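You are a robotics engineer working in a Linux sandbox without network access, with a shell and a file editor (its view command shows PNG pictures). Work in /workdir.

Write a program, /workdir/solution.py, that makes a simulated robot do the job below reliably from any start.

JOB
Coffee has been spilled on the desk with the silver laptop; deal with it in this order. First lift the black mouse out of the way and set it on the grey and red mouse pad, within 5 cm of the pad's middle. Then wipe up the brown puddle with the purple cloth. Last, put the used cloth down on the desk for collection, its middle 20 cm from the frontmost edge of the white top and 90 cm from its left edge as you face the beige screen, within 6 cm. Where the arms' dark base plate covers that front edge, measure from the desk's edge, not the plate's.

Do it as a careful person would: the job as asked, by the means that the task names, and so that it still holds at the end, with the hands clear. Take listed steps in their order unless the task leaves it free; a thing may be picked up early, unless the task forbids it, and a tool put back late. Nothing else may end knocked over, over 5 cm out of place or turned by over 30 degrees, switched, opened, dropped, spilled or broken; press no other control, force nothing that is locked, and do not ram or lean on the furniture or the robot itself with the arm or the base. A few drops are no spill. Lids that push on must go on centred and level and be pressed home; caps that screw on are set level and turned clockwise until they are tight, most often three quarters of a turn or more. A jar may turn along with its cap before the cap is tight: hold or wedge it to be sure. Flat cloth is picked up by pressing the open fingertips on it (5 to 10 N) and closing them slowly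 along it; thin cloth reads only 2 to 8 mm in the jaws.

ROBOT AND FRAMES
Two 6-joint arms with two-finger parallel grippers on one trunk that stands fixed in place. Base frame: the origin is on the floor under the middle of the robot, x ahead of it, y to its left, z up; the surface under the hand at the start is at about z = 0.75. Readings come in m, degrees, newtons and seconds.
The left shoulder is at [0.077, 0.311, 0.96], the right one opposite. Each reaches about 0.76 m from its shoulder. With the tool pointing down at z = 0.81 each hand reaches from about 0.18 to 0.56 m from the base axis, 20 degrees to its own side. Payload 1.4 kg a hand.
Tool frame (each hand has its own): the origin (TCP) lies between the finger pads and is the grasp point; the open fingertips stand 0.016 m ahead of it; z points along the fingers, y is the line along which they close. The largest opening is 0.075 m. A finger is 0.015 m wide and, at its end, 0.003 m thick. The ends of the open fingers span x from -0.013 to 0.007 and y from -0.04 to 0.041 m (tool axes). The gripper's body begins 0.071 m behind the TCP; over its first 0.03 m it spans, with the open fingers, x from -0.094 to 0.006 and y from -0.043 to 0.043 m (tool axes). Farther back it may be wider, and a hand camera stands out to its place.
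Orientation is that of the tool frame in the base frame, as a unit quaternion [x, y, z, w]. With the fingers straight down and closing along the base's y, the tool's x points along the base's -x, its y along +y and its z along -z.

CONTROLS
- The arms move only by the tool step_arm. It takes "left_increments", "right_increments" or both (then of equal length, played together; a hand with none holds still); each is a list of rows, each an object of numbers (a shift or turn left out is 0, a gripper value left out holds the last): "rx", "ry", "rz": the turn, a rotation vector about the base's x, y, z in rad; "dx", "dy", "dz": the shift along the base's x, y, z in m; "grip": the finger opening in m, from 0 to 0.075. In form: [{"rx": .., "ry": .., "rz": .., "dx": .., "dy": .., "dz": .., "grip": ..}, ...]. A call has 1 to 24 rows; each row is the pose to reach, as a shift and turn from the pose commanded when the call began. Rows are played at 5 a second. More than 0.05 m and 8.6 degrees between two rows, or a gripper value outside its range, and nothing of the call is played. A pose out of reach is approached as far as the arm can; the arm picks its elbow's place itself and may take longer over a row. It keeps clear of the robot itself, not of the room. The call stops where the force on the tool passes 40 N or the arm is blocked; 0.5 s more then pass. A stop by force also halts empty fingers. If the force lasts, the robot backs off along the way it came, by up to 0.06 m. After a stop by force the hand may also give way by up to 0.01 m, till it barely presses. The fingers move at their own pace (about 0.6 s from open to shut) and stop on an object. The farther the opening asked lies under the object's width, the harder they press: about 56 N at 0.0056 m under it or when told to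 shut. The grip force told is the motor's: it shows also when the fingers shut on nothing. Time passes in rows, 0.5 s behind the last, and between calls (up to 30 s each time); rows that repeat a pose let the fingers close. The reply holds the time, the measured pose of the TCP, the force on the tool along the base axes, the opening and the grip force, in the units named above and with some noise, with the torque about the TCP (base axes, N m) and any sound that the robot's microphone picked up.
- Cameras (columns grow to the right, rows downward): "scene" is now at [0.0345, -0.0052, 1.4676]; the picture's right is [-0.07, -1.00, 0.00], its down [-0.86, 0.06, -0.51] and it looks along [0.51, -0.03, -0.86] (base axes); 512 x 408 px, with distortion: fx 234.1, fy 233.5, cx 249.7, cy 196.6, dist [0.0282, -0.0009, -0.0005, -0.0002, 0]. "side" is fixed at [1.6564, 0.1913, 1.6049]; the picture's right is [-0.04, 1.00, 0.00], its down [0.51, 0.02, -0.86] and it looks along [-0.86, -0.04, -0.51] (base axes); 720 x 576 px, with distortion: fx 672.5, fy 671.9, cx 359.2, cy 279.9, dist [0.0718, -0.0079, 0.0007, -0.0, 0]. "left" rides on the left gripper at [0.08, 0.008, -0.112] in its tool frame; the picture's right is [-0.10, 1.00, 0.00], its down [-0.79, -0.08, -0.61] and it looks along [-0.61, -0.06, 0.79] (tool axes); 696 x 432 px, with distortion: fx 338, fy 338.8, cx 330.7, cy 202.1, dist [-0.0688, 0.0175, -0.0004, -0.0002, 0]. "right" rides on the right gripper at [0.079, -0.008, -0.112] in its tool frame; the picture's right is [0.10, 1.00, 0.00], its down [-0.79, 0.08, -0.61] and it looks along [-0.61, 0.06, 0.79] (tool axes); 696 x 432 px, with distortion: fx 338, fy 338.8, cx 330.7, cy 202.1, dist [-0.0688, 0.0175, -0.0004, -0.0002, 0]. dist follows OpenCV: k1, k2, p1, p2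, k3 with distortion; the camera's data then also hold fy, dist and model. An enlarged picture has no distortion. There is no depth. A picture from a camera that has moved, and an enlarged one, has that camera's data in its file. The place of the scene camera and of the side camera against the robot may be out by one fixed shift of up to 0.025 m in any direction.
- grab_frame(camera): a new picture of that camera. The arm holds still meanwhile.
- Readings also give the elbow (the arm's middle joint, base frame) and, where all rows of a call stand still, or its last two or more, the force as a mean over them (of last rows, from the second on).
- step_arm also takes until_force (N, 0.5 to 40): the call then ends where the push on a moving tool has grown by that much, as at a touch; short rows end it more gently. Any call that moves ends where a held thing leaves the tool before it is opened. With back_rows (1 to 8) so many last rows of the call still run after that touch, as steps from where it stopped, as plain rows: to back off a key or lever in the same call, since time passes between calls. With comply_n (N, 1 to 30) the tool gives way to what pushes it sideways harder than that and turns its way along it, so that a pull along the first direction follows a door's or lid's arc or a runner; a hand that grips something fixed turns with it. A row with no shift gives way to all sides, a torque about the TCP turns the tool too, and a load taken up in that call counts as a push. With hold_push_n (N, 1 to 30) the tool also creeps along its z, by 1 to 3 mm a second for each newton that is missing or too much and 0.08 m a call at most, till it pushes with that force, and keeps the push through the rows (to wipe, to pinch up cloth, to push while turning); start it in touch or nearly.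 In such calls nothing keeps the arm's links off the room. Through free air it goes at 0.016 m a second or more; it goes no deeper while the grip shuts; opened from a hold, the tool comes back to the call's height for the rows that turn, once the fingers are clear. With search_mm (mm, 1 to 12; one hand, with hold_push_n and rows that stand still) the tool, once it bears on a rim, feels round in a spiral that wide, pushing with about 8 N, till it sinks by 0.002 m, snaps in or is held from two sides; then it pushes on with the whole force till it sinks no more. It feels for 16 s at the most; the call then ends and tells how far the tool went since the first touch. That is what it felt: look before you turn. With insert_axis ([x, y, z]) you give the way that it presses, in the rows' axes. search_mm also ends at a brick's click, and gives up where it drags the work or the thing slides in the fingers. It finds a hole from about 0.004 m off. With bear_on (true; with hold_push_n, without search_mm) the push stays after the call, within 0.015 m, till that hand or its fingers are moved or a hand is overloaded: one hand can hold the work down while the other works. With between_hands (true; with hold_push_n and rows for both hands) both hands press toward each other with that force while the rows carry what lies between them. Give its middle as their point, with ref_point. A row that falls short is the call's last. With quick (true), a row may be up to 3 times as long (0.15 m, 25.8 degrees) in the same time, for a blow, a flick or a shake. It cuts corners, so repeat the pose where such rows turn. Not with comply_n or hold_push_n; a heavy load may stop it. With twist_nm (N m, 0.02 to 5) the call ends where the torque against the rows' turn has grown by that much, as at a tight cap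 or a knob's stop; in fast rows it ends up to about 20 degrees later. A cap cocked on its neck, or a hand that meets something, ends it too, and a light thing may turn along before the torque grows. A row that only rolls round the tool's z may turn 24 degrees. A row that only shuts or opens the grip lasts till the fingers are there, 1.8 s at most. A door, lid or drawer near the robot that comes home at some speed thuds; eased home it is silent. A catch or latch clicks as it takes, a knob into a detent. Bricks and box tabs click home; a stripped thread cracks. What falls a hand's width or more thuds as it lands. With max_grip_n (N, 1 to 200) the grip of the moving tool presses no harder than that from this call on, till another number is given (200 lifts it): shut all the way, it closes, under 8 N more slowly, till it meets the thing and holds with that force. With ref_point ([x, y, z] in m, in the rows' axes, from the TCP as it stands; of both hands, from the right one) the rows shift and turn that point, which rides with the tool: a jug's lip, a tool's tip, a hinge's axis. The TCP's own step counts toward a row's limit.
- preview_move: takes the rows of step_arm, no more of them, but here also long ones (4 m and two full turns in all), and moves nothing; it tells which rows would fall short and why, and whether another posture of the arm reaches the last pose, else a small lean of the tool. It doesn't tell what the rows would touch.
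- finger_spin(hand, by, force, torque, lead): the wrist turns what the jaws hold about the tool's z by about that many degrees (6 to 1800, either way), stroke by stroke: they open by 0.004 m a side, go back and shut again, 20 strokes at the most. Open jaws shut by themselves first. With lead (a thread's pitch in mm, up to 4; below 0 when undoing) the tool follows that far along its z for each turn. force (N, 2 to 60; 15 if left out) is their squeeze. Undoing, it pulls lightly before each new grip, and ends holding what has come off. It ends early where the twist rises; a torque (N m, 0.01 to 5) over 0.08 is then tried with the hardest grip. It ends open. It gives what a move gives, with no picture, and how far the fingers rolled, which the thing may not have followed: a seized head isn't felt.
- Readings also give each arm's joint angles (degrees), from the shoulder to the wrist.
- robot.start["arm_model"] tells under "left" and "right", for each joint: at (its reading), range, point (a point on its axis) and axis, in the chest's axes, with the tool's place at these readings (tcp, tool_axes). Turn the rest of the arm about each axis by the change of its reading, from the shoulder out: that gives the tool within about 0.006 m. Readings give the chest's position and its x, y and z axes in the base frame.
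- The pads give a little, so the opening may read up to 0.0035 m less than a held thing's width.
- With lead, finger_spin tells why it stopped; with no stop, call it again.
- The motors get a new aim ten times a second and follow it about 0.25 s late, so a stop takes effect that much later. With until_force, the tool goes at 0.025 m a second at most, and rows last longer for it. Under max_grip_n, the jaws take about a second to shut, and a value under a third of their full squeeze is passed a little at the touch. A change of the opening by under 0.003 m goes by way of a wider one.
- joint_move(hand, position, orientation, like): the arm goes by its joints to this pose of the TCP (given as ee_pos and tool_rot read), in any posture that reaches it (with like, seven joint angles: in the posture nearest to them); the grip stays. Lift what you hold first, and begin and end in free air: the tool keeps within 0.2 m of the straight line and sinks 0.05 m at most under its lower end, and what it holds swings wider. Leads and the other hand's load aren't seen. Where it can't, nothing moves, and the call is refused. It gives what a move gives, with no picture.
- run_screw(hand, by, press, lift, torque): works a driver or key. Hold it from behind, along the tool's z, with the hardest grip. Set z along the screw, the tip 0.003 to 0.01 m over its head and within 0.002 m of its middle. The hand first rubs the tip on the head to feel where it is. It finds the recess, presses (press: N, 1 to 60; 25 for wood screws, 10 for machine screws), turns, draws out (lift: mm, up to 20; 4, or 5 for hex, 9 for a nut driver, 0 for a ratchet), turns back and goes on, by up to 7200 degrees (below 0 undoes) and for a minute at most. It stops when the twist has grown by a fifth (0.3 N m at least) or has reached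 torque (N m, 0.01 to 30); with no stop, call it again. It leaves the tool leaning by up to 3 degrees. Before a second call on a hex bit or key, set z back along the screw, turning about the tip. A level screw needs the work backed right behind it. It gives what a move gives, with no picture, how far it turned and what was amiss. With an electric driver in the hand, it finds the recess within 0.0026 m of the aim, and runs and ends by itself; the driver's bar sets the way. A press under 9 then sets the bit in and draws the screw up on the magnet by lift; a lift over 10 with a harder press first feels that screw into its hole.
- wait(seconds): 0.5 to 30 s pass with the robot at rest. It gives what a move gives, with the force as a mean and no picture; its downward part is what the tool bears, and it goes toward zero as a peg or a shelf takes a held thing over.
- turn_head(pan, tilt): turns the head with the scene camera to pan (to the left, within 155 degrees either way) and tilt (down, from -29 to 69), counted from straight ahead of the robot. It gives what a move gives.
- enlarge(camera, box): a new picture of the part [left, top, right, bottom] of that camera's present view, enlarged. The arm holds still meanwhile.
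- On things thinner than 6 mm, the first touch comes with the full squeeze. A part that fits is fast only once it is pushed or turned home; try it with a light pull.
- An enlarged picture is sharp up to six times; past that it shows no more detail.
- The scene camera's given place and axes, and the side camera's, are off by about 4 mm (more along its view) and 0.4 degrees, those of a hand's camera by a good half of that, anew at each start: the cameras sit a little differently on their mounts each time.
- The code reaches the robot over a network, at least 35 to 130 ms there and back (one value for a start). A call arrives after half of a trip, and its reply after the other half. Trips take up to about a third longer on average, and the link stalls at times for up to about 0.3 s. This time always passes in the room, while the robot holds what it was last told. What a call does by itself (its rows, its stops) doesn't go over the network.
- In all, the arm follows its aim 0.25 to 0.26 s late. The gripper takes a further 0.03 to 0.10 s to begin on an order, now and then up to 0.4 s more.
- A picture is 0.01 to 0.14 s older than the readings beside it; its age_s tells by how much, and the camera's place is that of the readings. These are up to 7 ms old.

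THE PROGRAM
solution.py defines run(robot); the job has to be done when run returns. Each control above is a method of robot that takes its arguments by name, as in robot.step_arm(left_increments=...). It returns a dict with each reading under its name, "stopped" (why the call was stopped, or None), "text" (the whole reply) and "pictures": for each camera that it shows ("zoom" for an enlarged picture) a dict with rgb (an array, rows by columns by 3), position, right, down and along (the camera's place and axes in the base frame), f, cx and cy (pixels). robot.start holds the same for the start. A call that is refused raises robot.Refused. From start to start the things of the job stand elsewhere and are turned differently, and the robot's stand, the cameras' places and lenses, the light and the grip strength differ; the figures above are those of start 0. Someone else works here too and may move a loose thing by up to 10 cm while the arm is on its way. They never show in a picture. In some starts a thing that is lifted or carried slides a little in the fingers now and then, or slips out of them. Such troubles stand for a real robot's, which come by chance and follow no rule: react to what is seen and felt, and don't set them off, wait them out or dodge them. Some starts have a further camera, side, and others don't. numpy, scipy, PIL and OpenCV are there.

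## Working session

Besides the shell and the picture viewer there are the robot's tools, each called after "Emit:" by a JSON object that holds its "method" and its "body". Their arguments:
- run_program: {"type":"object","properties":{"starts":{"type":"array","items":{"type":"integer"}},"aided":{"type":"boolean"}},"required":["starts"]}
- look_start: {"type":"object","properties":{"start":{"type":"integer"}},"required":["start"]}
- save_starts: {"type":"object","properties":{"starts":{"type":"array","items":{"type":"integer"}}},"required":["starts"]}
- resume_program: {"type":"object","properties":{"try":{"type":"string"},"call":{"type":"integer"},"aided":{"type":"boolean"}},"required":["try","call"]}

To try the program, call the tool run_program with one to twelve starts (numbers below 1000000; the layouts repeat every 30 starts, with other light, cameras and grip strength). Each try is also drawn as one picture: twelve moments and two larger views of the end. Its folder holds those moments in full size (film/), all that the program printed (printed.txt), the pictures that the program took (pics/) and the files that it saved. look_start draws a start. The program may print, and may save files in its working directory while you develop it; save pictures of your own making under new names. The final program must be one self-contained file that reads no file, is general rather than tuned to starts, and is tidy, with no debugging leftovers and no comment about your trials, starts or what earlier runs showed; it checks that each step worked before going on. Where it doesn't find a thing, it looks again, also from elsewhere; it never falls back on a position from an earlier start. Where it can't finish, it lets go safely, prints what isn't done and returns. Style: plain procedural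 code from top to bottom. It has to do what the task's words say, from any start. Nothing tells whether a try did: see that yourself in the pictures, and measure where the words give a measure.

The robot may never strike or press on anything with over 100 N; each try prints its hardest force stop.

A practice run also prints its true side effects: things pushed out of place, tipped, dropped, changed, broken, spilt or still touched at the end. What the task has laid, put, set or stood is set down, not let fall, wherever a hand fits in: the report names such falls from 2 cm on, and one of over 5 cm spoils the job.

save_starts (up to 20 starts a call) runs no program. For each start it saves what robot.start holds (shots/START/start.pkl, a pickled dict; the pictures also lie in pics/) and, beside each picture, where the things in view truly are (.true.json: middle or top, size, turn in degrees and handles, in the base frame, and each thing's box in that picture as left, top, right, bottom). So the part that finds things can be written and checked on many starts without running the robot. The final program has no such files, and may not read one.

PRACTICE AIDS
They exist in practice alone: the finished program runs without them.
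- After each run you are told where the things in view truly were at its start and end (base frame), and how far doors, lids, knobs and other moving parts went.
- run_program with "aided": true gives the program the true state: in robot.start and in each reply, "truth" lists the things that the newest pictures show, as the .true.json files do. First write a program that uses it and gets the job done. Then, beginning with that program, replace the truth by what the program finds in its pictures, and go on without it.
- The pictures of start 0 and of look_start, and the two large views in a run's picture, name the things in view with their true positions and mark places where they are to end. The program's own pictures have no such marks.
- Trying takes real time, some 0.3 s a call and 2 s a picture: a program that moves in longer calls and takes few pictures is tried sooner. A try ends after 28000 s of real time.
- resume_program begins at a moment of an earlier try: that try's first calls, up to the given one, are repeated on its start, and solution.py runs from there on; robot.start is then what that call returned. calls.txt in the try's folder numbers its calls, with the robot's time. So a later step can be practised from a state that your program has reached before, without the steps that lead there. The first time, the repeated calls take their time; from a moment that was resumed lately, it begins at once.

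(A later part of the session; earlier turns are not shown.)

```bash
cd /workdir/dev; ls; cat build.sh; wc -l a_head.py b_see.py c_move.py d_job.py; cat a_head.py b_see.py
```

```text
a_head.py
b_see.py
build.sh
c_move.py
cal.py
camerr.npy
d_job.py
dbg.py
ds.py
e1.py
e2.py
e3.py
ev.sh
kin.py
lib.py
manh.py
mont.py
motion.py
o1.py
o2.py
o3.py
off.py
only_mouse.py
plt.py
reach.py
shape.py
sum.py
t1.py
t10.py
t11.py
t12.py
t13.py
t14.py
t15.py
t16.py
t17.py
t18.py
t2.py
t3.py
t4.py
t5.py
t6.py
t7.py
t8.py
t9.py
tint.py
tint2.py
trace.py
x_arc.py
#!/bin/bash
# build.sh [extra files...]
cd /workdir/dev; (cat a_head.py; echo; cat b_see.py; echo; cat c_move.py d_job.py "$@") > ../solution.py; python3 -m py_compile ../solution.py && rm -rf ../__pycache__; wc -l ../solution.py
  151 a_head.py
  353 b_see.py
  237 c_move.py
  261 d_job.py
 1002 total
"""Set the mouse on its pad, wipe up the coffee, and lay the cloth down for collection."""

import cv2
import numpy as np
from scipy import ndimage
from scipy.optimize import least_squares
from scipy.spatial.transform import Rotation

DESK_Z = 0.75
UP = np.array([0.0, 0.0, 1.0])

# Where the used cloth goes, measured from the desk's edges.
FROM_FRONT = 0.20
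FROM_LEFT = 0.90

# The robot. Points of the hand are in the tool frame.
OPEN = 0.075
ARM_BASE = {"left": np.array([0.06, 0.3, 0.0]), "right": np.array([0.06, -0.3, 0.0])}
SHOULDER_Z = 0.96
STRETCH = 0.503
WRIST = np.array([-0.044, 0.0, -0.166])
HAND_CAMERA = np.array([0.089, 0.0, -0.124])
JAW_OUTLINE = np.array([[0, 0.024, -0.052], [0, 0.037, 0.026], [0, 0.044, 0.026],
                        [0, 0.068, -0.053], [0, 0.045, -0.11]])
PLATE_BACK, PLATE_FRONT, PLATE_SIDE, PLATE_Z = -0.0755, 0.1539, 0.4136, 0.8866

# The things. The mouse is given as sections from tail to nose:
# place along it, half width, height of the side wall, height of the dome.
PAD_HALF = np.array([0.131, 0.111])
MOUSE_SECTIONS = 0.001 * np.array([
    [-58.5, 8.7, 8, 11.2], [-55, 17.5, 9, 19.8], [-47, 24.4, 13, 26.8], [-35, 29.4, 15, 32.3],
    [-18, 31.4, 16, 36.0], [0, 31.5, 16, 35.9], [20, 31.5, 15.5, 34.1], [38, 30.4, 15.5, 31.0],
    [50, 25.7, 14, 26.3], [56, 16.6, 12, 20.4], [58.5, 6.3, 10, 15.1]])

# How far from its base an arm can handle each thing, and how high it lifts it.
MOUSE_REACH, MOUSE_LIFT = 0.685, 0.036
CLOTH_REACH, CLOTH_LIFT = 0.635, 0.16

now = {}                  # the robot's newest readings
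head_error = np.zeros(6)  # shift (base frame) and turn (own frame) of the head camera


# ---------------------------------------------------------------- geometry

def flat(angle):
    """Level unit vector at this bearing, in degrees."""
    a = np.radians(angle)
    return np.stack([np.cos(a), np.sin(a), 0 * a], -1)


def bearing(v):
    return np.degrees(np.arctan2(v[..., 1], v[..., 0]))


def wrap(angle, period=360):
    return (angle + period / 2) % period - period / 2


def apart(a, b):
    """Distance in the plane of the desk."""
    return np.linalg.norm((a - b)[..., :2], axis=-1)


def at_height(point, height):
    return np.array([point[0], point[1], DESK_Z + height])


def bounded(residuals):
    """Residuals that level off, so that outliers do not pull a fit."""
    return residuals / np.sqrt(1 + residuals**2)


def project(pic, points):
    """Pixels of points in the base frame."""
    d = points - pic["position"]
    depth = np.maximum(d @ pic["along"], 1e-3)
    x, y = d @ pic["right"] / depth, d @ pic["down"] / depth
    r2 = np.minimum(x * x + y * y, 6)
    k1, k2, p1, p2, k3 = pic.get("dist", np.zeros(5))
    gain = 1 + r2 * (k1 + r2 * (k2 + r2 * k3))
    u = x * gain + 2 * p1 * x * y + p2 * (r2 + 2 * x * x)
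    v = y * gain + 2 * p2 * x * y + p1 * (r2 + 2 * y * y)
    return np.stack([pic["f"] * u + pic["cx"], pic.get("fy", pic["f"]) * v + pic["cy"]], -1)


def rays_through(pic, pixels):
    lens = np.array([[pic["f"], 0, pic["cx"]], [0, pic.get("fy", pic["f"]), pic["cy"]], [0, 0, 1]])
    dist = np.array(pic.get("dist", np.zeros(5)), float)
    xy = cv2.undistortPoints(np.array(pixels, float).reshape(-1, 1, 2), lens, dist)[:, 0]
    return xy[:, :1] * pic["right"] + xy[:, 1:] * pic["down"] + pic["along"]


def on_plane(pic, pixels, z):
    """Where the rays through these pixels meet the level plane at z."""
    rays = rays_through(pic, pixels)
    return pic["position"] + rays * ((z - pic["position"][2]) / rays[:, 2:])


def corrected(pic, error):
    """The picture with its camera shifted and turned by this error."""
    axes = np.stack([pic["right"], pic["down"], pic["along"]], 1)
    right, down, along = (axes @ Rotation.from_rotvec(error[3:]).as_matrix()).T
    return dict(pic, position=pic["position"] + error[:3], right=right, down=down, along=along)


def in_picture(pic, pixels, margin=1):
    size = np.array(pic["rgb"].shape[1::-1])
    return ((pixels >= margin) & (pixels < size - 1 - margin)).all(-1)


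def top_view(pic, middle, half, cell, z=DESK_Z):
    """The picture laid on a level plane: colours, the cells' places, and which cells it shows."""
    x, y = np.meshgrid(np.arange(-half[0], half[0], cell) + middle[0],
                       np.arange(-half[1], half[1], cell) + middle[1], indexing="ij")
    places = np.stack([x, y, np.full_like(x, z)], -1)
    pixels = project(pic, places).clip(-9, 9999).astype(np.float32)
    colours = cv2.remap(pic["rgb"].astype(np.float32), pixels, None, cv2.INTER_LINEAR)
    return cv2.GaussianBlur(colours, (0, 0), 0.8) + 0.5, places, in_picture(pic, pixels)


def disc(radius):
    return cv2.getStructuringElement(cv2.MORPH_ELLIPSE, (2 * radius + 1, 2 * radius + 1))


def grown(mask, radius):
    return cv2.dilate(mask.astype(np.uint8), disc(radius)) > 0


def shrunk(mask, radius):
    return ~grown(~mask, radius)


def opened(mask, radius):
    return grown(shrunk(mask, radius), radius)


def rim(mask):
    return mask & ~shrunk(mask, 1)


def blobs(mask, least, most=np.inf):
    """The connected parts with so many cells, largest first."""
    labels, _ = ndimage.label(mask)
    sizes = np.bincount(labels.ravel())
    return [labels == i for i in np.argsort(-sizes) if i and least <= sizes[i] <= most]


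def long_axis(points):
    return bearing(np.linalg.eigh(np.cov(points[:, :2].T))[1][:, 1])


# ---------------------------------------------------------------- finding things in pictures

def find_head_error(pic):
    """The head camera's error, from the outline of the robot's own base plate."""
    colours, places, shown = top_view(pic, (0.04, 0), (0.18, 0.49), 0.002, PLATE_Z)
    grey = colours.mean(2)
    blue = colours[..., 2] / grey
    core = (np.abs(places[..., 0] - 0.07) < 0.05) & (np.abs(places[..., 1]) < 0.2)
    alike = (blue > np.median(blue[core]) - 0.11) & (grey < 1.7 * np.median(grey[core]))
    found = blobs(opened(alike & shown, 2), 20000)
    if not found:
        return None
    pixels = project(pic, places[rim(ndimage.binary_fill_holes(found[0])) & shrunk(shown, 4)][::3])

    def off_outline(error):
        x, y, _ = on_plane(corrected(pic, error), pixels, PLATE_Z).T
        return np.max([PLATE_BACK - x, x - PLATE_FRONT, np.abs(y) - PLATE_SIDE], 0)

    def misfit(error, scale):
        return np.r_[0.5 * bounded(off_outline(error) / scale), error[:3] / 0.015, error[3:] / 0.005]

    error = np.zeros(6)
    for scale in (0.02, 0.008, 0.003, 0.0015):
        error = least_squares(misfit, error, x_scale=0.01, args=(scale,)).x
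    fits = np.mean(np.abs(off_outline(error)) < 0.002) > 0.45
    return error if fits and np.linalg.norm(error[:3]) < 0.045 else None


def behind_robot(pic, places):
    """Which places the base plate and the arms hide in this picture."""
    rays = places - pic["position"]
    rays /= np.linalg.norm(rays, axis=-1, keepdims=True)
    x, y, _ = np.moveaxis(pic["position"] + rays * (PLATE_Z - pic["position"][2]) / rays[..., 2:], -1, 0)
    hidden = (x < PLATE_FRONT + 0.008) & (np.abs(y) < PLATE_SIDE + 0.008)
    for ball in pic["arms"] - pic["position"]:
        hidden |= rays @ ball > np.sqrt(max(ball @ ball - 0.06**2, 0))
    return hidden


def straight_edges(points, normals, cell):
    """The longest straight runs among edge points whose light side lies away from the robot."""
    edges = []
    for _ in range(4):
        runs = []
        for angle in np.arange(-80, 80, 0.5):
            facing, offsets = np.abs(wrap(normals - angle)) < 15, points @ flat(angle)
            counts, bins = np.histogram(offsets[facing], np.arange(-0.3, 0.6, cell))
            middle = bins[np.convolve(counts, [1, 1, 1], "same").argmax()] + cell / 2
            runs.append(facing & (np.abs(offsets - middle) < 2 * cell))
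        longest = max(runs, key=np.sum)
        if longest.sum() * cell > 0.12:
            edges.append(points[longest])
        points, normals = points[~longest], normals[~longest]
    return edges


def find_desk(pic):
    """The bearing into the desk and the collection spot, from its frontmost edge and its left one."""
    cell = 0.003
    colours, places, shown = top_view(pic, (0.5, 0.4), (0.8, 0.9), cell)
    clear = shrunk(shown & ~behind_robot(pic, places), 2)
    grey = colours.mean(2)
    ahead = clear & (apart(places, np.array([0.45, 0.15, 0])) < 0.35)
    if ahead.sum() < 500:
        return None
    white = np.percentile(grey[ahead], 80)
    top = opened(grey > 0.55 * white, 2)
    border = rim(top) & clear & grown(opened((grey < 0.42 * white) & clear, 4), 4)
    lighter = bearing(np.stack(np.gradient(cv2.GaussianBlur(grey, (0, 0), 2)), -1))

    for edge in straight_edges(places[border], lighter[border], cell):
        angle = wrap(long_axis(edge) + 90, 180)
        inward, leftward = flat(angle), flat(angle + 90)
        front = np.mean(edge @ inward) - cell / 2
        depth = places @ inward - front

        # The left edge starts at right angles where the front edge ends.
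        at_end = np.abs(places @ leftward - np.percentile(edge @ leftward, 98)) < 0.05
        side = border & at_end & (np.abs(depth - 0.05) < 0.035) & (np.abs(wrap(lighter - angle + 90)) < 25)
        if side.sum() * cell < 0.025:
            continue
        left = np.median(places[side] @ leftward) + cell / 2

        # The frontmost edge has the white top behind it, and none in front.
        beside = clear & (np.abs(left - places @ leftward - FROM_LEFT / 2) < FROM_LEFT / 2)
        behind, before = (top[beside & (np.abs(depth - middle) < 0.06)] for middle in (0.08, -0.08))
        if behind.sum() > 0.8 * behind.size and before.sum() < 0.03 * before.size:
            spot = at_height((front + FROM_FRONT) * inward + (left - FROM_LEFT) * leftward, 0)
            return dict(axis=angle, spot=spot, standing=find_standing_things(pic))
    return None


def desk_view(pic, middle=(0.55, 0.0), half=(0.42, 0.66)):
    """A top view in 2 mm cells, each colour as a share of the bare desk's; NaN where it isn't seen."""
    colours, places, shown = top_view(pic, middle, half, 0.002)
    shown = shrunk(shown, 2) & ~behind_robot(pic, places)
    x, y = (places[..., 0] - middle[0]) / half[0], (places[..., 1] - middle[1]) / half[1]
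    terms = np.stack([np.ones_like(x), x, y, x * x, x * y, y * y], -1)
    some_terms, some = terms[shown][::17], colours[shown][::17]
    inner = colours[shown & (x * x + y * y < 0.6)]
    white = np.percentile(inner, 70, axis=0) if len(inner) else np.ones(3)
    for tolerance in (0.25, 0.15, 0.08):
        bare = (np.abs(some / white - 1) < tolerance).all(1)
        weights = np.linalg.lstsq(some_terms[bare], some[bare], rcond=None)[0]
        white = np.maximum(some_terms @ weights, 1)
    shares = colours / np.maximum(terms @ weights, 1)
    shares[~shown] = np.nan
    return shares, places


def bare(shares):
    return (np.abs(shares - 1) < 0.25).all(-1) & (np.ptp(shares, axis=-1) < 0.08)


def purple(shares):
    red, green, blue = np.moveaxis(shares, -1, 0)
    return (blue > 1.5 * green) & (red > 1.25 * green) & (blue > 0.2)


def brown(shares):
    red, green, blue = np.moveaxis(shares, -1, 0)
    return (red > 1.35 * green) & (green > 1.35 * blue) & (green < 0.6) & (red > 0.25)


def reddish(shares):
    red, green, blue = np.moveaxis(shares, -1, 0)
    return (red > 1.4 * green) & (np.abs(np.log(green / blue)) < 0.25) & (red > 0.4)


def find_cloth(pic):
    """The cloth's middle, and the cells of the desk view that it covers."""
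    shares, places = desk_view(pic)
    found = blobs(opened(shrunk(grown(purple(shares), 2), 2), 3), 1200)
    if not found:
        return None
    points = on_plane(pic, project(pic, places[found[0]]), DESK_Z + 0.012)
    return dict(middle=at_height(points.mean(0), 0), cells=found[0])


def cloth_still_there(pic, cloth):
    """False if bare desk shows where the cloth was, or cloth where it wasn't."""
    shares, _ = desk_view(pic)
    return opened(np.where(cloth["cells"], bare(shares), purple(shares)), 4).sum() < 300


def find_puddle(pic):
    """The places covered by coffee: a brown patch with mostly bare desk around it."""
    shares, places = desk_view(pic)
    for patch in blobs(ndimage.binary_fill_holes(shrunk(grown(opened(brown(shares), 1), 5), 5)), 250, 9000):
        around = shares[grown(patch, 8) & ~grown(patch, 4)]
        coffee = np.median(shares[patch & brown(shares)], axis=0)
        if np.mean((np.abs(around - 1) < 0.2).all(1)) > 0.5 and coffee[0] < 0.85:
            return places[patch]
    return None


def find_smears(pic, puddle):
    """The places near the puddle that are still browner than the desk; None if it is hidden."""
    middle = puddle.mean(0)
    shares, places = desk_view(pic, middle, (0.16, 0.16))
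    desk = shrunk((shares[..., 0] > 0.72) | grown(brown(shares), 3), 7) & ~grown(reddish(shares), 7)
    size = apart(puddle, middle).max()
    if desk[apart(places, middle) < size].mean() < 0.7:
        return None
    tint = cv2.GaussianBlur(np.nan_to_num(np.log(shares[..., 0] / shares[..., 2])), (0, 0), 2)
    return places[opened(desk & (tint > 0.02), 2) & (apart(places, middle) < size + 0.06)]


def find_pad(pic):
    """The pad's middle and the bearing of its long side: a grey rectangle with red on it."""
    shares, places = desk_view(pic)
    red = reddish(shares)
    grey = opened((shares[..., 1] < 0.72) & ~grown(opened(purple(shares), 2), 4), 10)
    found = [part for part in blobs(grey, 4000, 30000) if red[part].sum() > 200]
    if not found:
        return None
    pad = max(found, key=lambda part: red[part].sum())
    points = places[rim(pad) & grown(shares[..., 1] > 0.72, 2)]
    if len(points) < 200:
        return None
    middle = places[pad].mean(0)

    def off_outline(guess):
        d = points - at_height(guess, 0)
        return np.max(np.abs([d @ flat(guess[2]), d @ flat(guess[2] + 90)]).T - PAD_HALF, 1)

    fits = []
    for angle in range(0, 180, 30):
        guess = np.r_[middle[:2], angle]
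        for scale in (0.02, 0.003):
            fit = least_squares(lambda g: bounded(off_outline(g) / scale), guess, x_scale=[0.01, 0.01, 5])
            guess = fit.x
        fits.append(fit)
    best = min(fits, key=lambda fit: fit.cost).x
    if np.sum(np.abs(off_outline(best)) < 0.005) < 200:
        return None
    return dict(middle=at_height(best, 0), axis=best[2])


def find_standing_things(pic):
    """The places of brightly coloured things other than the pad and the cloth."""
    shares, places = desk_view(pic, (0.55, 0.2), (0.42, 0.8))
    coloured = (shares.max(2) > 2 * shares.min(2)) & (shares.max(2) > 0.75)
    return places[opened(coloured & ~purple(shares) & ~reddish(shares), 6)][::20]


def find_handover_spot(pic, spot):
    """The roomiest bare place that both arms reach, away from the collection spot."""
    shares, places = desk_view(pic)
    room = ndimage.distance_transform_edt(np.pad(shrunk(grown(bare(shares), 2), 2), 1))[1:-1, 1:-1]
    usable = (apart(places, spot) > 0.12) & (places[..., 0] > PLATE_FRONT + 0.14)
    for base in ARM_BASE.values():
        usable &= apart(places, base) < CLOTH_REACH - 0.03
    return places[usable][room[usable].argmax()] if room[usable].max() > 45 else None


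def mouse_points(middle, axis):
    """Points of the mouse's shell and foot, with its nose at the bearing axis."""
    along, half, wall, dome = MOUSE_SECTIONS.T[..., None]
    arc = np.radians(np.arange(0, 181, 15))
    shell = np.stack(np.broadcast_arrays(along, half * np.cos(arc), wall + (dome - wall) * np.sin(arc)), -1)
    foot = np.stack(np.broadcast_arrays(0.95 * along, half * [-0.95, 0.95], 0.001), -1)
    return middle + np.concatenate([shell, foot], 1).reshape(-1, 3) @ np.stack([flat(axis), flat(axis + 90), UP])


def outline(pic, points):
    """Evenly spread points on the outline of a convex thing, and its outward normals in the picture."""
    pixels = project(pic, points)
    order = cv2.convexHull(pixels.astype(np.float32), returnPoints=False)[:, 0]
    order = np.r_[order, order[0]]
    way = np.r_[0, np.cumsum(np.linalg.norm(np.diff(pixels[order], axis=0), axis=1))]
    steps = np.linspace(0, way[-1], 72, endpoint=False)
    weights = np.stack([np.interp(steps, way, order == i) for i in range(len(points))], 1)
    ring = weights @ pixels
    normals = (np.roll(ring, -1, 0) - np.roll(ring, 1, 0))[:, ::-1] * [1, -1]
    return weights, normals / np.linalg.norm(normals, axis=1, keepdims=True)


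def fit_dark_shape(pic, shape, guess, spread, search):
    """Fit the outline of the points shape(values) to dark-to-light edges.

    spread is how far the values may be from the guess; search is how far the outline may be
    from its guessed place, as a share of its size. Gives the values and a score from 0 to 1:
    how much of the outline lies on an edge and is darker on its inside.
    """
    grey = np.sqrt(cv2.GaussianBlur(pic["rgb"].astype(np.float32).mean(2), (0, 0), 1.0))

    def sample(pixels):
        return ndimage.map_coordinates(grey, [pixels[..., 1], pixels[..., 0]], order=1, mode="nearest")

    values = np.array(guess, float)
    weights, normals = outline(pic, shape(values))
    ring = project(pic, weights @ shape(values))
    size = np.sqrt(cv2.contourArea(ring.astype(np.float32)))
    steps = np.arange(-search, search + 0.01, 0.025) * size
    shifts = np.stack(np.meshgrid(steps, steps), -1).reshape(-1, 1, 2)
    inner, outer = (sample(ring + shifts + side * 0.05 * size * normals) for side in (-1, 1))
    shift = shifts[np.clip(outer / (inner + 1) - 1, -0.3, 0.6).mean(1).argmax()]

    for span in (0.14, 0.09, 0.05, 0.035):
        weights, normals = outline(pic, shape(values))
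        ring = project(pic, weights @ shape(values)) + shift
        steps = np.arange(-span * size - 1, span * size + 1, 0.5)
        probes = ring[:, None] + steps[:, None] * normals[:, None]
        rise = sample(probes + normals[:, None]) - sample(probes - normals[:, None])
        edges = probes[np.arange(len(ring)), rise.argmax(1)]
        sharp = (rise.max(1) > 0.35) & in_picture(pic, edges, 3)

        def off_edges(v):
            return ((project(pic, weights @ shape(v)) - edges) * normals).sum(1)[sharp] / size

        def misfit(v):
            return np.r_[bounded(off_edges(v) / (0.3 * span)), (v - guess) / spread]

        values, shift = least_squares(misfit, values, x_scale=spread, max_nfev=12).x, 0

    ring = project(pic, weights @ shape(values))
    darker = sample(ring + 0.05 * size * normals) > 1.2 * sample(ring - 0.05 * size * normals)
    on_edge = np.abs(off_edges(values)) < 0.012 + 0.4 / size
    return values, (darker.sum() + on_edge.sum()) / (2 * len(ring))


def find_mouse_roughly(pic):
    """Middles and long axes of the dark patches that have a mouse's size, likeliest first."""
    shares, places = desk_view(pic)
    found = []
    for level in (0.2, 0.27, 0.34, 0.42, 0.5):
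        for patch in blobs(opened(ndimage.binary_fill_holes(opened(shares.max(2) < level, 2)), 8), 1000, 3300):
            points = on_plane(pic, project(pic, places[patch]), DESK_Z + 0.015)
            width, length = 4 * np.sqrt(np.linalg.eigvalsh(np.cov(points[:, :2].T)))
            odd = abs(width - 0.072) + abs(length - 0.121)
            if odd < 0.04 and not np.isnan(shares[grown(patch, 3)]).any():
                found.append((odd, at_height(points.mean(0), 0), long_axis(points)))
    distinct = []
    for _, middle, axis in sorted(found, key=lambda item: item[0]):
        if all(apart(middle, other["middle"]) > 0.015 for other in distinct):
            distinct.append(dict(middle=middle, axis=axis))
    return distinct


def find_mouse(pic, rough):
    """The middle of the mouse's foot and the bearing of its nose, from its outline and its wheel."""
    def fit(middle, axis):
        return fit_dark_shape(pic, lambda v: mouse_points(at_height(v, 0), v[2]),
                              np.r_[middle[:2], axis], np.array([0.02, 0.02, 30]), 0.1)

    fits = [fit(rough["middle"], rough["axis"] + turn) for turn in (-15, 0, 15, 165, 180, 195)]
    values, score = max(fits, key=lambda found: found[1])
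    detail = ndimage.gaussian_filter(np.abs(ndimage.gaussian_laplace(pic["rgb"].mean(2), 1.2)), 5)
    ends = project(pic, at_height(values, 0.033) + 0.028 * flat(values[2] + np.array([0, 180])))
    if ndimage.map_coordinates(detail, ends.T[::-1], order=1).argmax() == 1:
        values, _ = fit(values, values[2] + 180)
    return dict(middle=at_height(values, 0), axis=wrap(values[2]), score=score) if score > 0.55 else None


def find_room_edges(pic, tcp, rot):
    """The straight edges in a hand picture: the normal of each one's plane of sight, and a weight."""
    grey = (255 * (pic["rgb"].mean(2) / 255)**0.6).astype(np.uint8)
    gripper = project(pic, tcp + np.r_[JAW_OUTLINE, JAW_OUTLINE[::-1] * [1, -1, 1]] @ rot.T).astype(np.float32)
    found = cv2.createLineSegmentDetector().detect(grey)[0]
    edges = []
    for ends in [] if found is None else found.reshape(-1, 2, 2):
        length = np.linalg.norm(ends[0] - ends[1])
        if length > 22 and cv2.pointPolygonTest(gripper, ends.mean(0).tolist(), True) < -8:
            normal = np.cross(*rays_through(pic, ends))
            edges.append(np.r_[normal / np.linalg.norm(normal), np.sqrt(length / 40)])
    return np.reshape(edges, (-1, 4))


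def find_hand_tilt(views, desk):
    """How the hand is truly turned against its readings, from the room's level and upright edges.

    The edges of all views so far give a rough value, and those of the newest refine it.
    """
    room = np.stack([flat(desk["axis"]), flat(desk["axis"] + 90), UP])

    def misfit(tilt, edges, scale):
        askew = np.abs(room @ Rotation.from_rotvec(tilt).as_matrix() @ edges[:, :3].T).min(-2)
        return np.concatenate([edges[:, 3] * bounded(askew / scale), tilt / 0.04], -1)

    tilts = np.radians(np.stack(np.meshgrid(*[np.arange(-9, 10)] * 3), -1).reshape(-1, 3))
    guess = tilts[(misfit(tilts, np.concatenate(views), 0.012)**2).sum(1).argmin()]
    return least_squares(misfit, guess, x_scale=0.01, args=(views[-1], 0.008)).x


def find_hand_shift(pic, tcp, tilt, mouse, guess):
    """How the hand is truly shifted against the mouse; None if the mouse isn't where it was."""
    def shape(v):
        shell = mouse_points(mouse["middle"], mouse["axis"] + v[3])
        return tcp + (shell - tcp - v[:3]) @ Rotation.from_rotvec(tilt).as_matrix()

    values, score = fit_dark_shape(pic, shape, np.r_[guess, 0], np.array([0.01, 0.01, 0.007, 2]), 0.45)
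    return values[:3] if score > 0.55 and abs(values[3]) < 7 else None
```

```bash
cd /workdir/dev; cat c_move.py d_job.py
```

```text
# ---------------------------------------------------------------- moving the arms

def pose(hand):
    return np.array(now[hand + "_ee_pos"]), Rotation.from_quat(now[hand + "_tool_rot"]).as_matrix()


def gap(hand):
    return now[hand + "_finger_gap"]


def holding(hand):
    return 0.0012 < gap(hand) < 0.07 and now[hand + "_finger_force"] > 5


def tool(heading, pitch=0.0, slant=0.0):
    """Fingers down, then pitched forward toward heading and slanted to its side (degrees)."""
    angles = np.stack(np.broadcast_arrays(heading, slant, -np.asarray(pitch)), -1)
    return Rotation.from_euler("ZXY", angles, degrees=True).as_matrix() @ np.diag([-1.0, 1.0, -1.0])


def outward(hand, place):
    return flat(bearing(place - ARM_BASE[hand]))


def leaning(hand, place, aside=0):
    """The tool pointing away from the arm's base, pitched enough to reach the desk at place."""
    pitch = np.interp(apart(place, ARM_BASE[hand]), [0.52, 0.58, 0.65], [20, 33, 45])
    return tool(bearing(place - ARM_BASE[hand]) + aside, pitch)


def strain(hand, place, rot):
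    """How far a pose lies beyond the arm's reach (below 0: within it), and the wrist's roll there."""
    wrist = place + rot @ WRIST - ARM_BASE[hand]
    out = flat(bearing(wrist))
    pitch = np.arctan2((rot[..., 2] * out).sum(-1), -rot[..., 2, 2])
    ahead = (wrist * out).sum(-1) - 0.02 - 0.074 * np.sin(pitch)
    above = wrist[..., 2] + 0.074 * np.cos(pitch) - SHOULDER_Z
    inward = -np.cos(pitch)[..., None] * out - np.sin(pitch)[..., None] * UP
    roll = np.arctan2((rot[..., 1] * inward).sum(-1), (rot[..., 0] * inward).sum(-1))
    return ahead - np.sqrt(STRETCH**2 - above**2), np.degrees(roll)


def reachable(hand, place, rot):
    """The place, drawn in toward the arm's base as far as is needed to reach it."""
    return place - max(strain(hand, place, rot)[0] - 0.003, 0) * outward(hand, place + rot @ WRIST)


def better_hand(thing, goal, limit):
    """The hand that reaches the thing and gets it nearest to the goal."""
    def cost(hand):
        to_thing, to_goal = apart(thing, ARM_BASE[hand]), apart(goal, ARM_BASE[hand])
        return 0.01 * to_thing + 4 * max(to_thing - limit, 0) + max(to_goal - limit - 0.03, 0)

    return min(ARM_BASE, key=cost)


def lean_and_heading(rot):
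    """An orientation as its lean from straight down (a rotation vector) and its heading."""
    axis = np.cross(-UP, rot[:, 2])
    lean = axis / max(np.linalg.norm(axis), 1e-9) * np.arccos(np.clip(-rot[2, 2], -1, 1))
    upright = Rotation.from_rotvec(-lean).as_matrix() @ rot
    return np.r_[lean, bearing(-upright[:, 0])]


def row(shift, turn=(0, 0, 0)):
    return dict(zip(("dx", "dy", "dz", "rx", "ry", "rz"), map(float, np.r_[shift, turn])))


def play(robot, hand, rows, **options):
    """Play rows with one hand. False if the call was stopped."""
    now.update(robot.step_arm(**{hand + "_increments": rows}, **options))
    return not now["stopped"]


def set_grip(robot, hand, openings, force=200):
    play(robot, hand, [{"grip": float(opening)} for opening in openings], max_grip_n=force)


def move(robot, hand, place, rot, step=0.03, leg=24):
    """Go straight to a pose, aiming anew from the measured pose after each leg of rows."""
    for _ in range(12):
        start, start_rot = pose(hand)
        a, b = lean_and_heading(start_rot), lean_and_heading(rot)
        turn = np.degrees(np.linalg.norm((b - a)[:3])) + abs(b[3] - a[3])
        count = int(max(np.linalg.norm(place - start), turn / 200) / step) + 1
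        rows = []
        for part in np.arange(1, min(count, leg) + 1) / count:
            between = a + part * (b - a)
            next_rot = Rotation.from_rotvec(between[:3]).as_matrix() @ tool(between[3])
            point = reachable(hand, start + part * (place - start), next_rot)
            rows.append(row(point - start, Rotation.from_matrix(next_rot @ start_rot.T).as_rotvec()))
        if not play(robot, hand, rows):
            return False
        if count <= leg:
            return True
    return False


def settle(robot, hand, place, rot, within=0.006, tries=4, step=0.03, leg=24):
    """Move, and correct what the soft joints leave over. False if the hand doesn't get near."""
    for _ in range(tries):
        if not move(robot, hand, place, rot, step, leg):
            return False
        miss = pose(hand)[0] - reachable(hand, place, rot)
        if abs(miss @ rot[:, 1]) < within and np.linalg.norm(miss) < within + 0.002:
            break
    return np.linalg.norm(miss) < within + 0.012


def touch_down(robot, hand, place, rot, most):
    """Sink at place in small steps until the hand, or what it holds, rests."""
    for _ in range(int(most / 0.006)):
        height = pose(hand)[0][2]
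        if not move(robot, hand, np.r_[place[:2], height - 0.006], rot) or pose(hand)[0][2] > height - 0.002:
            break


def press(robot, hand, force):
    """Bear down with about this force, by the spring of the joints. Gives the shift commanded."""
    place, rot = pose(hand)
    depth = force / 170 * (apart(place, ARM_BASE[hand]) / 0.6)**2
    shift = -depth * (UP + 0.45 * rot[:, 2] * [1, 1, 0])
    play(robot, hand, [row(shift * part) for part in (0.25, 0.5, 0.75, 1)])
    return shift


def ease_off(robot, hand, shift):
    return play(robot, hand, [row((0.02 * UP - shift) * part) for part in (0.25, 0.5, 0.75, 1)])


def park(robot, hand, swing=28):
    """Lift the empty hand clear and take it, open, to its own side of the desk."""
    heading = swing if hand == "left" else -swing
    home = ARM_BASE[hand] + 0.22 * flat(heading) + 1.0 * UP
    place, rot = pose(hand)
    if place[2] < DESK_Z + 0.12:
        settle(robot, hand, at_height(place, 0.14), rot, within=0.03, step=0.02)
    if np.linalg.norm(place - home) > 0.03:
        settle(robot, hand, home, tool(heading), within=0.02, step=0.033)
    if gap(hand) < OPEN - 0.002:
        set_grip(robot, hand, [OPEN])


def let_go(robot, hand):
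    """Set down whatever the hand still holds, right where it is, and park."""
    if holding(hand):
        place, rot = pose(hand)
        move(robot, hand, at_height(place, min(0.05, place[2] - DESK_Z - 0.025)), rot, step=0.012)
        touch_down(robot, hand, place, rot, 0.06)
        set_grip(robot, hand, [OPEN])
    park(robot, hand)


# ---------------------------------------------------------------- looking

def arm_points():
    """Points along both arms, from base to fingers."""
    points = []
    for hand, base in ARM_BASE.items():
        tcp, rot = pose(hand)
        elbow, wrist = np.array(now[hand + "_elbow"]), tcp + rot @ WRIST
        chain = [base + PLATE_Z * UP, base + SHOULDER_Z * UP, elbow, 0.7 * elbow + 0.3 * wrist + 0.08 * UP,
                 wrist - 0.074 * rot[:, 2], wrist, tcp - 0.03 * rot[:, 2], tcp + rot @ HAND_CAMERA]
        points += [np.linspace(a, b, 2 + int(np.linalg.norm(b - a) / 0.05)) for a, b in zip(chain, chain[1:])]
    return np.concatenate(points)


def aim_head(robot, pan=0, tilt=66):
    """Turn the head, unless it looks that way already, and keep its whole view."""
    if now.get("aim") != (pan, tilt):
        now.update(robot.turn_head(pan=pan, tilt=tilt))
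        now.update(aim=(pan, tilt), view=robot.grab_frame(camera="scene")["pictures"]["scene"])


def look(robot, middle=None, half=0.62):
    """A head picture: the whole view, or an enlarged one of the desk around middle."""
    if middle is None:
        pic = robot.grab_frame(camera="scene")["pictures"]["scene"]
    else:
        view = corrected(now["view"], head_error)
        size = np.array(view["rgb"].shape[1::-1])
        span = half * view["f"] / ((middle - view["position"]) @ view["along"])
        span = np.minimum([span, 0.8 * span], size / 2)
        centre = np.clip(project(view, middle), span, size - span)
        box = np.r_[centre - span, centre + span].astype(int).tolist()
        pic = robot.enlarge(camera="scene", box=box)["pictures"]["zoom"]
    return dict(corrected(pic, head_error), arms=arm_points())


def search(robot, find):
    """What find makes of the desk with the arms aside; failing that, from other views."""
    for pan, tilt, swing in ((0, 66, 28), (25, 58, 50), (-25, 58, 50)):
        for hand in ARM_BASE:
            park(robot, hand, swing)
        aim_head(robot, pan, tilt)
        found = find(look(robot, at_height(0.55 * flat(pan), 0)))
        if found is not None:
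            break
    else:
        park(robot, "left", -25)
        found = find(dict(robot.grab_frame(camera="left")["pictures"]["left"], arms=np.zeros((0, 3))))
        park(robot, "left")
    aim_head(robot)
    return found


def calibrate_head(robot):
    for tilt in (66, 69, 62):
        aim_head(robot, 0, tilt)
        error = find_head_error(now["view"])
        if error is not None:
            head_error[:] = error
            break


def survey_desk(robot):
    """Find the desk's edges. Where the left arm hides their corner, it leans toward the pad."""
    desk = find_desk(look(robot))
    pad = search(robot, find_pad) if desk is None else None
    if pad is not None:
        out = outward("left", pad["middle"])
        move(robot, "left", at_height(ARM_BASE["left"] + 0.5 * out, 0.17), tool(bearing(out), 20))
        for pan in (55, 35, 75):
            aim_head(robot, pan, 55)
            desk = find_desk(look(robot))
            if desk is not None:
                break
    return desk


def see_mouse_and_pad(robot, pic):
    pad = find_pad(pic)
    mice = [find_mouse(look(robot, rough["middle"], 0.15), rough) for rough in find_mouse_roughly(pic)[:4]]
    mice = [mouse for mouse in mice if mouse is not None]
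    return (max(mice, key=lambda mouse: mouse["score"]), pad) if mice and pad is not None else None


# ---------------------------------------------------------------- the mouse

def plan_grasp(hand, mouse, goal, standing):
    """The most level grasp across the mouse's flanks that the arm reaches here and at the goal."""
    flip, pitch, slant, along = (grid.ravel() for grid in np.meshgrid(
        [0, 180], np.arange(10, 46, 5.0), np.arange(-8, 9, 2.0), [-0.026, -0.018, -0.009, 0.0]))
    heading = wrap(mouse["axis"] + flip)
    height = 0.018 + 0.036 * np.abs(np.sin(np.radians(slant)))
    rot = tool(heading, pitch, slant)
    place = mouse["middle"] + along[:, None] * flat(heading) + height[:, None] * UP
    beyond, roll = strain(hand, place, rot)
    usable = (beyond < 0) & (np.abs(roll) < 105) & ((place + rot @ HAND_CAMERA)[:, 0] > PLATE_FRONT + 0.05)
    for point in standing:
        usable &= apart(place - 0.28 * rot[..., 2], point) > 0.1
    if not usable.any():
        return None

    out = outward(hand, goal)
    short = strain(hand, goal + along[:, None] * out + 0.02 * UP, tool(bearing(out), pitch))[0].clip(0)
    cost = np.abs(slant) + 0.1 * pitch + 150 * np.abs(along + 0.005) + 800 * short + 200 * (beyond + 0.012).clip(0)
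    best = np.where(usable, cost, np.inf).argmin()
    return dict(place=place[best], rot=rot[best], pitch=pitch[best], along=along[best])


def line_up(robot, hand, mouse, place, rot, desk):
    """Close in on a pose at the mouse, looking twice with the hand camera.

    Gives the shift and the turn that make up for the hand's error; None if the mouse has moved.
    """
    aside = 0.058 * -rot[2, 2] - 0.02
    views, error, turn = [], np.zeros(3), np.eye(3)
    for offset, leeway in (([aside, 0, -0.11], 0.035), ([aside / 2, 0, -0.055], 0.012)):
        if not settle(robot, hand, place - error + rot @ offset, turn @ rot, 0.004):
            return None
        pic = robot.grab_frame(camera=hand)["pictures"][hand]
        views.append(find_room_edges(pic, *pose(hand)))
        tilt = find_hand_tilt(views, desk)
        shift = find_hand_shift(pic, pose(hand)[0], tilt, mouse, error)
        if shift is None or np.linalg.norm(shift - error) > leeway:
            return None
        error, turn = shift, Rotation.from_rotvec(-tilt).as_matrix()
    return -error, turn


def turn_mouse(robot, hand, mouse, desk):
    """Nudge the mouse's near end so that it points more toward the arm. False if that can't be done.

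    The shut fingers point in at the flank, so that only their tips touch it, below the buttons.
    """
    out = bearing(mouse["middle"] - ARM_BASE[hand])
    askew = wrap(mouse["axis"] - out, 180)
    across = flat(out + np.copysign(90, askew))
    touch = at_height(mouse["middle"] - 0.033 * flat(out + askew) - 0.036 * across, 0.021)
    if abs(askew) < 12 or strain(hand, touch, leaning(hand, touch))[0] > 0.012:
        return False
    over = at_height(mouse["middle"] - 0.03 * flat(out), 0.035)
    correction = line_up(robot, hand, mouse, over, leaning(hand, over - 0.04 * flat(out)), desk)
    if correction is None:
        return True
    rot = correction[1] @ leaning(hand, touch, np.copysign(20, askew))
    touch = touch + correction[0]
    start, end = touch - 0.02 * across, touch + 0.038 * flat(out + np.copysign(120, askew))
    set_grip(robot, hand, [0])
    if settle(robot, hand, start + 0.06 * UP, rot) and settle(robot, hand, start, rot, 0.003, step=0.015):
        settle(robot, hand, touch, rot, 0.003, step=0.008)
        settle(robot, hand, end, rot, step=0.006)
        settle(robot, hand, end - 0.02 * across, rot, step=0.01)
    return True


def pick_mouse(robot, hand, mouse, grasp, desk):
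    """Slide the open fingers down the mouse's flanks, rest their tips on the desk and grip."""
    correction = line_up(robot, hand, mouse, grasp["place"], grasp["rot"], desk)
    if correction is None:
        return False
    place, rot = grasp["place"] + correction[0], correction[1] @ grasp["rot"]
    for back in (0.04, 0.02, 0.006):
        if not settle(robot, hand, place - back * grasp["rot"][:, 2], rot, 0.0015, 8, step=0.008):
            return False
    touch_down(robot, hand, place, rot, 0.025)
    set_grip(robot, hand, [0, 0], force=30)
    return holding(hand) and gap(hand) > 0.052


def carry_mouse(robot, hand, grasp, goal):
    """Carry the mouse low to the goal, and lower it until it rests there."""
    start, rot = pose(hand)
    if settle(robot, hand, start + MOUSE_LIFT * UP, rot, 0.004, step=0.012):
        out = outward(hand, goal)
        place, rot = at_height(goal + grasp["along"] * out, start[2] - DESK_Z), tool(bearing(out), grasp["pitch"])
        if settle(robot, hand, place + MOUSE_LIFT * UP, rot, step=0.02, leg=5) and holding(hand):
            settle(robot, hand, place + 0.012 * UP, rot, 0.003, 3, step=0.008)


def set_mouse_on_pad(robot, desk):
    for tries_left in range(10, -1, -1):
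        found = search(robot, lambda pic: see_mouse_and_pad(robot, pic))
        if found is None:
            return False
        mouse, pad = found
        miss = apart(mouse["middle"], pad["middle"])
        if miss < 0.036 or not tries_left:
            return miss < 0.045
        hand = better_hand(mouse["middle"], pad["middle"], MOUSE_REACH)
        grasp = plan_grasp(hand, mouse, pad["middle"], desk["standing"])
        if grasp is None:
            if not turn_mouse(robot, hand, mouse, desk):
                return miss < 0.045
            continue
        if pick_mouse(robot, hand, mouse, grasp, desk):
            carry_mouse(robot, hand, grasp, pad["middle"])
        if holding(hand):
            touch_down(robot, hand, *pose(hand), 0.06)
            set_grip(robot, hand, [OPEN, OPEN])


# ---------------------------------------------------------------- the cloth

def pick_cloth(robot, hand, cloth):
    """Press the open fingertips on the cloth's middle, close them slowly and lift."""
    out = outward(hand, cloth["middle"])
    beyond = apart(cloth["middle"], ARM_BASE[hand]) - CLOTH_REACH
    place = cloth["middle"] - max(beyond, 0.015) * out
    rot = leaning(hand, place)
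    if not (move(robot, hand, at_height(place - 0.02 * out, 0.12), rot)
            and settle(robot, hand, at_height(place, 0.06), rot, step=0.02)
            and cloth_still_there(look(robot, place, 0.4), cloth)):
        return False
    touch_down(robot, hand, place, rot, 0.05)
    pressed = press(robot, hand, 5.5)
    set_grip(robot, hand, np.linspace(0.07, 0, 8))
    if gap(hand) < 0.008:
        set_grip(robot, hand, [OPEN])
        pressed += press(robot, hand, 3)
        set_grip(robot, hand, np.linspace(0.07, 0, 8))
    ease_off(robot, hand, pressed)
    settle(robot, hand, at_height(place - 0.03 * out, CLOTH_LIFT), rot, 0.012, step=0.02)
    return holding(hand)


def carry_cloth(robot, hand, place):
    settle(robot, hand, at_height(place, CLOTH_LIFT), leaning(hand, place), 0.02, step=0.025)
    return holding(hand)


def lay_cloth(robot, hand, place):
    """Lower the cloth until it lies on the desk, then open slowly."""
    rot = leaning(hand, place)
    if holding(hand) and carry_cloth(robot, hand, place):
        settle(robot, hand, at_height(place, 0.055), rot, 0.008, 2, step=0.015)
        touch_down(robot, hand, place, rot, 0.025)
        set_grip(robot, hand, [0.03, 0.05, OPEN])


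def rub(robot, hand, wet, pad):
    """Press the cloth on the wet places and rub in circles, a little away from the pad."""
    middle = wet.mean(0)
    out = outward(hand, middle)
    middle += 0.015 * flat(bearing(middle - pad["middle"])) - 0.015 * out
    middle -= max(apart(middle, ARM_BASE[hand]) - CLOTH_REACH, 0) * out
    rot = leaning(hand, middle + 0.02 * out)
    if not carry_cloth(robot, hand, middle):
        return False
    settle(robot, hand, at_height(middle, 0.055), rot, 0.01, 2, step=0.02)
    touch_down(robot, hand, middle, rot, 0.04)
    pressed = press(robot, hand, 6)
    circles = [min(0.05, 0.017 * k, 0.017 * (24 - k)) * flat(36 * k) for k in range(1, 25)]
    play(robot, hand, [row(shift) for shift in circles])
    ease_off(robot, hand, pressed)
    return holding(hand) and carry_cloth(robot, hand, middle)


def rub_until_clean(robot, hand, puddle, pad):
    """Rub until no coffee shows, and once more to dry the desk."""
    wet, aside = puddle, puddle.mean(0) - 0.24 * outward(hand, puddle.mean(0))
    if not carry_cloth(robot, hand, aside):
        return False
    for _ in range(5):
        if not (rub(robot, hand, wet if len(wet) else puddle, pad) and carry_cloth(robot, hand, aside)):
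            return False
        smears = find_smears(look(robot, puddle.mean(0), 0.2), puddle)
        if smears is not None and len(smears) + len(wet) == 0:
            return True
        wet = puddle if smears is None else smears
    return False


def wipe_up_coffee(robot, puddle, spot):
    """Wipe with a hand that reaches the puddle, and lay the cloth at spot. True if the desk is clean."""
    for _ in range(6):
        pad, cloth = search(robot, find_pad), search(robot, find_cloth)
        if pad is None or cloth is None:
            return False
        hand = better_hand(cloth["middle"], puddle.mean(0), CLOTH_REACH)
        if apart(puddle.mean(0), ARM_BASE[hand]) > CLOTH_REACH + 0.03:
            between = search(robot, lambda pic: find_handover_spot(pic, spot))
            if between is None:
                return False
            if pick_cloth(robot, hand, cloth):
                lay_cloth(robot, hand, between)
        elif pick_cloth(robot, hand, cloth):
            clean = rub_until_clean(robot, hand, puddle, pad)
            lay_cloth(robot, hand, spot)
            if clean:
                return True
    return False


def put_cloth_down(robot, spot):
    """See where the cloth lies, and take it up again until that is the collection spot."""
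    for tries_left in range(5, -1, -1):
        cloth = search(robot, find_cloth)
        if cloth is None:
            return False
        miss = apart(cloth["middle"], spot)
        if miss < 0.03 or not tries_left:
            return miss < 0.05
        hand = better_hand(cloth["middle"], spot, CLOTH_REACH)
        if pick_cloth(robot, hand, cloth):
            lay_cloth(robot, hand, spot)


# ---------------------------------------------------------------- the job

def do_job(robot):
    """The three steps in their order. Gives what is not done, or None."""
    for hand in ARM_BASE:
        park(robot, hand)
    calibrate_head(robot)
    desk = survey_desk(robot)
    if desk is None:
        return "all three steps, as the desk's edges were not found"
    spot = desk["spot"]

    if not set_mouse_on_pad(robot, desk):
        return "the mouse is not on the middle of its pad, so the coffee is not wiped up nor the cloth put down"

    puddle = search(robot, find_puddle)
    if puddle is None:
        return "the puddle was not found, so the coffee is not wiped up nor the cloth put down"
    if not wipe_up_coffee(robot, puddle, spot):
        return "the coffee is not all wiped up, and the cloth may not be at the collection spot"

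    if not put_cloth_down(robot, spot):
        return "the cloth is not at the collection spot"
    if not set_mouse_on_pad(robot, desk):
        return "the mouse is no longer on the middle of its pad"
    return None


def run(robot):
    now.clear()
    now.update(robot.start)
    head_error[:] = 0
    try:
        undone = do_job(robot)
    except robot.Refused as refusal:
        undone = f"the job was broken off, as the robot refused a move: {refusal}"
    for hand in ARM_BASE:
        let_go(robot, hand)
    print(f"Not done: {undone}." if undone else "Done: mouse on the pad, coffee wiped up, cloth put down.")
```

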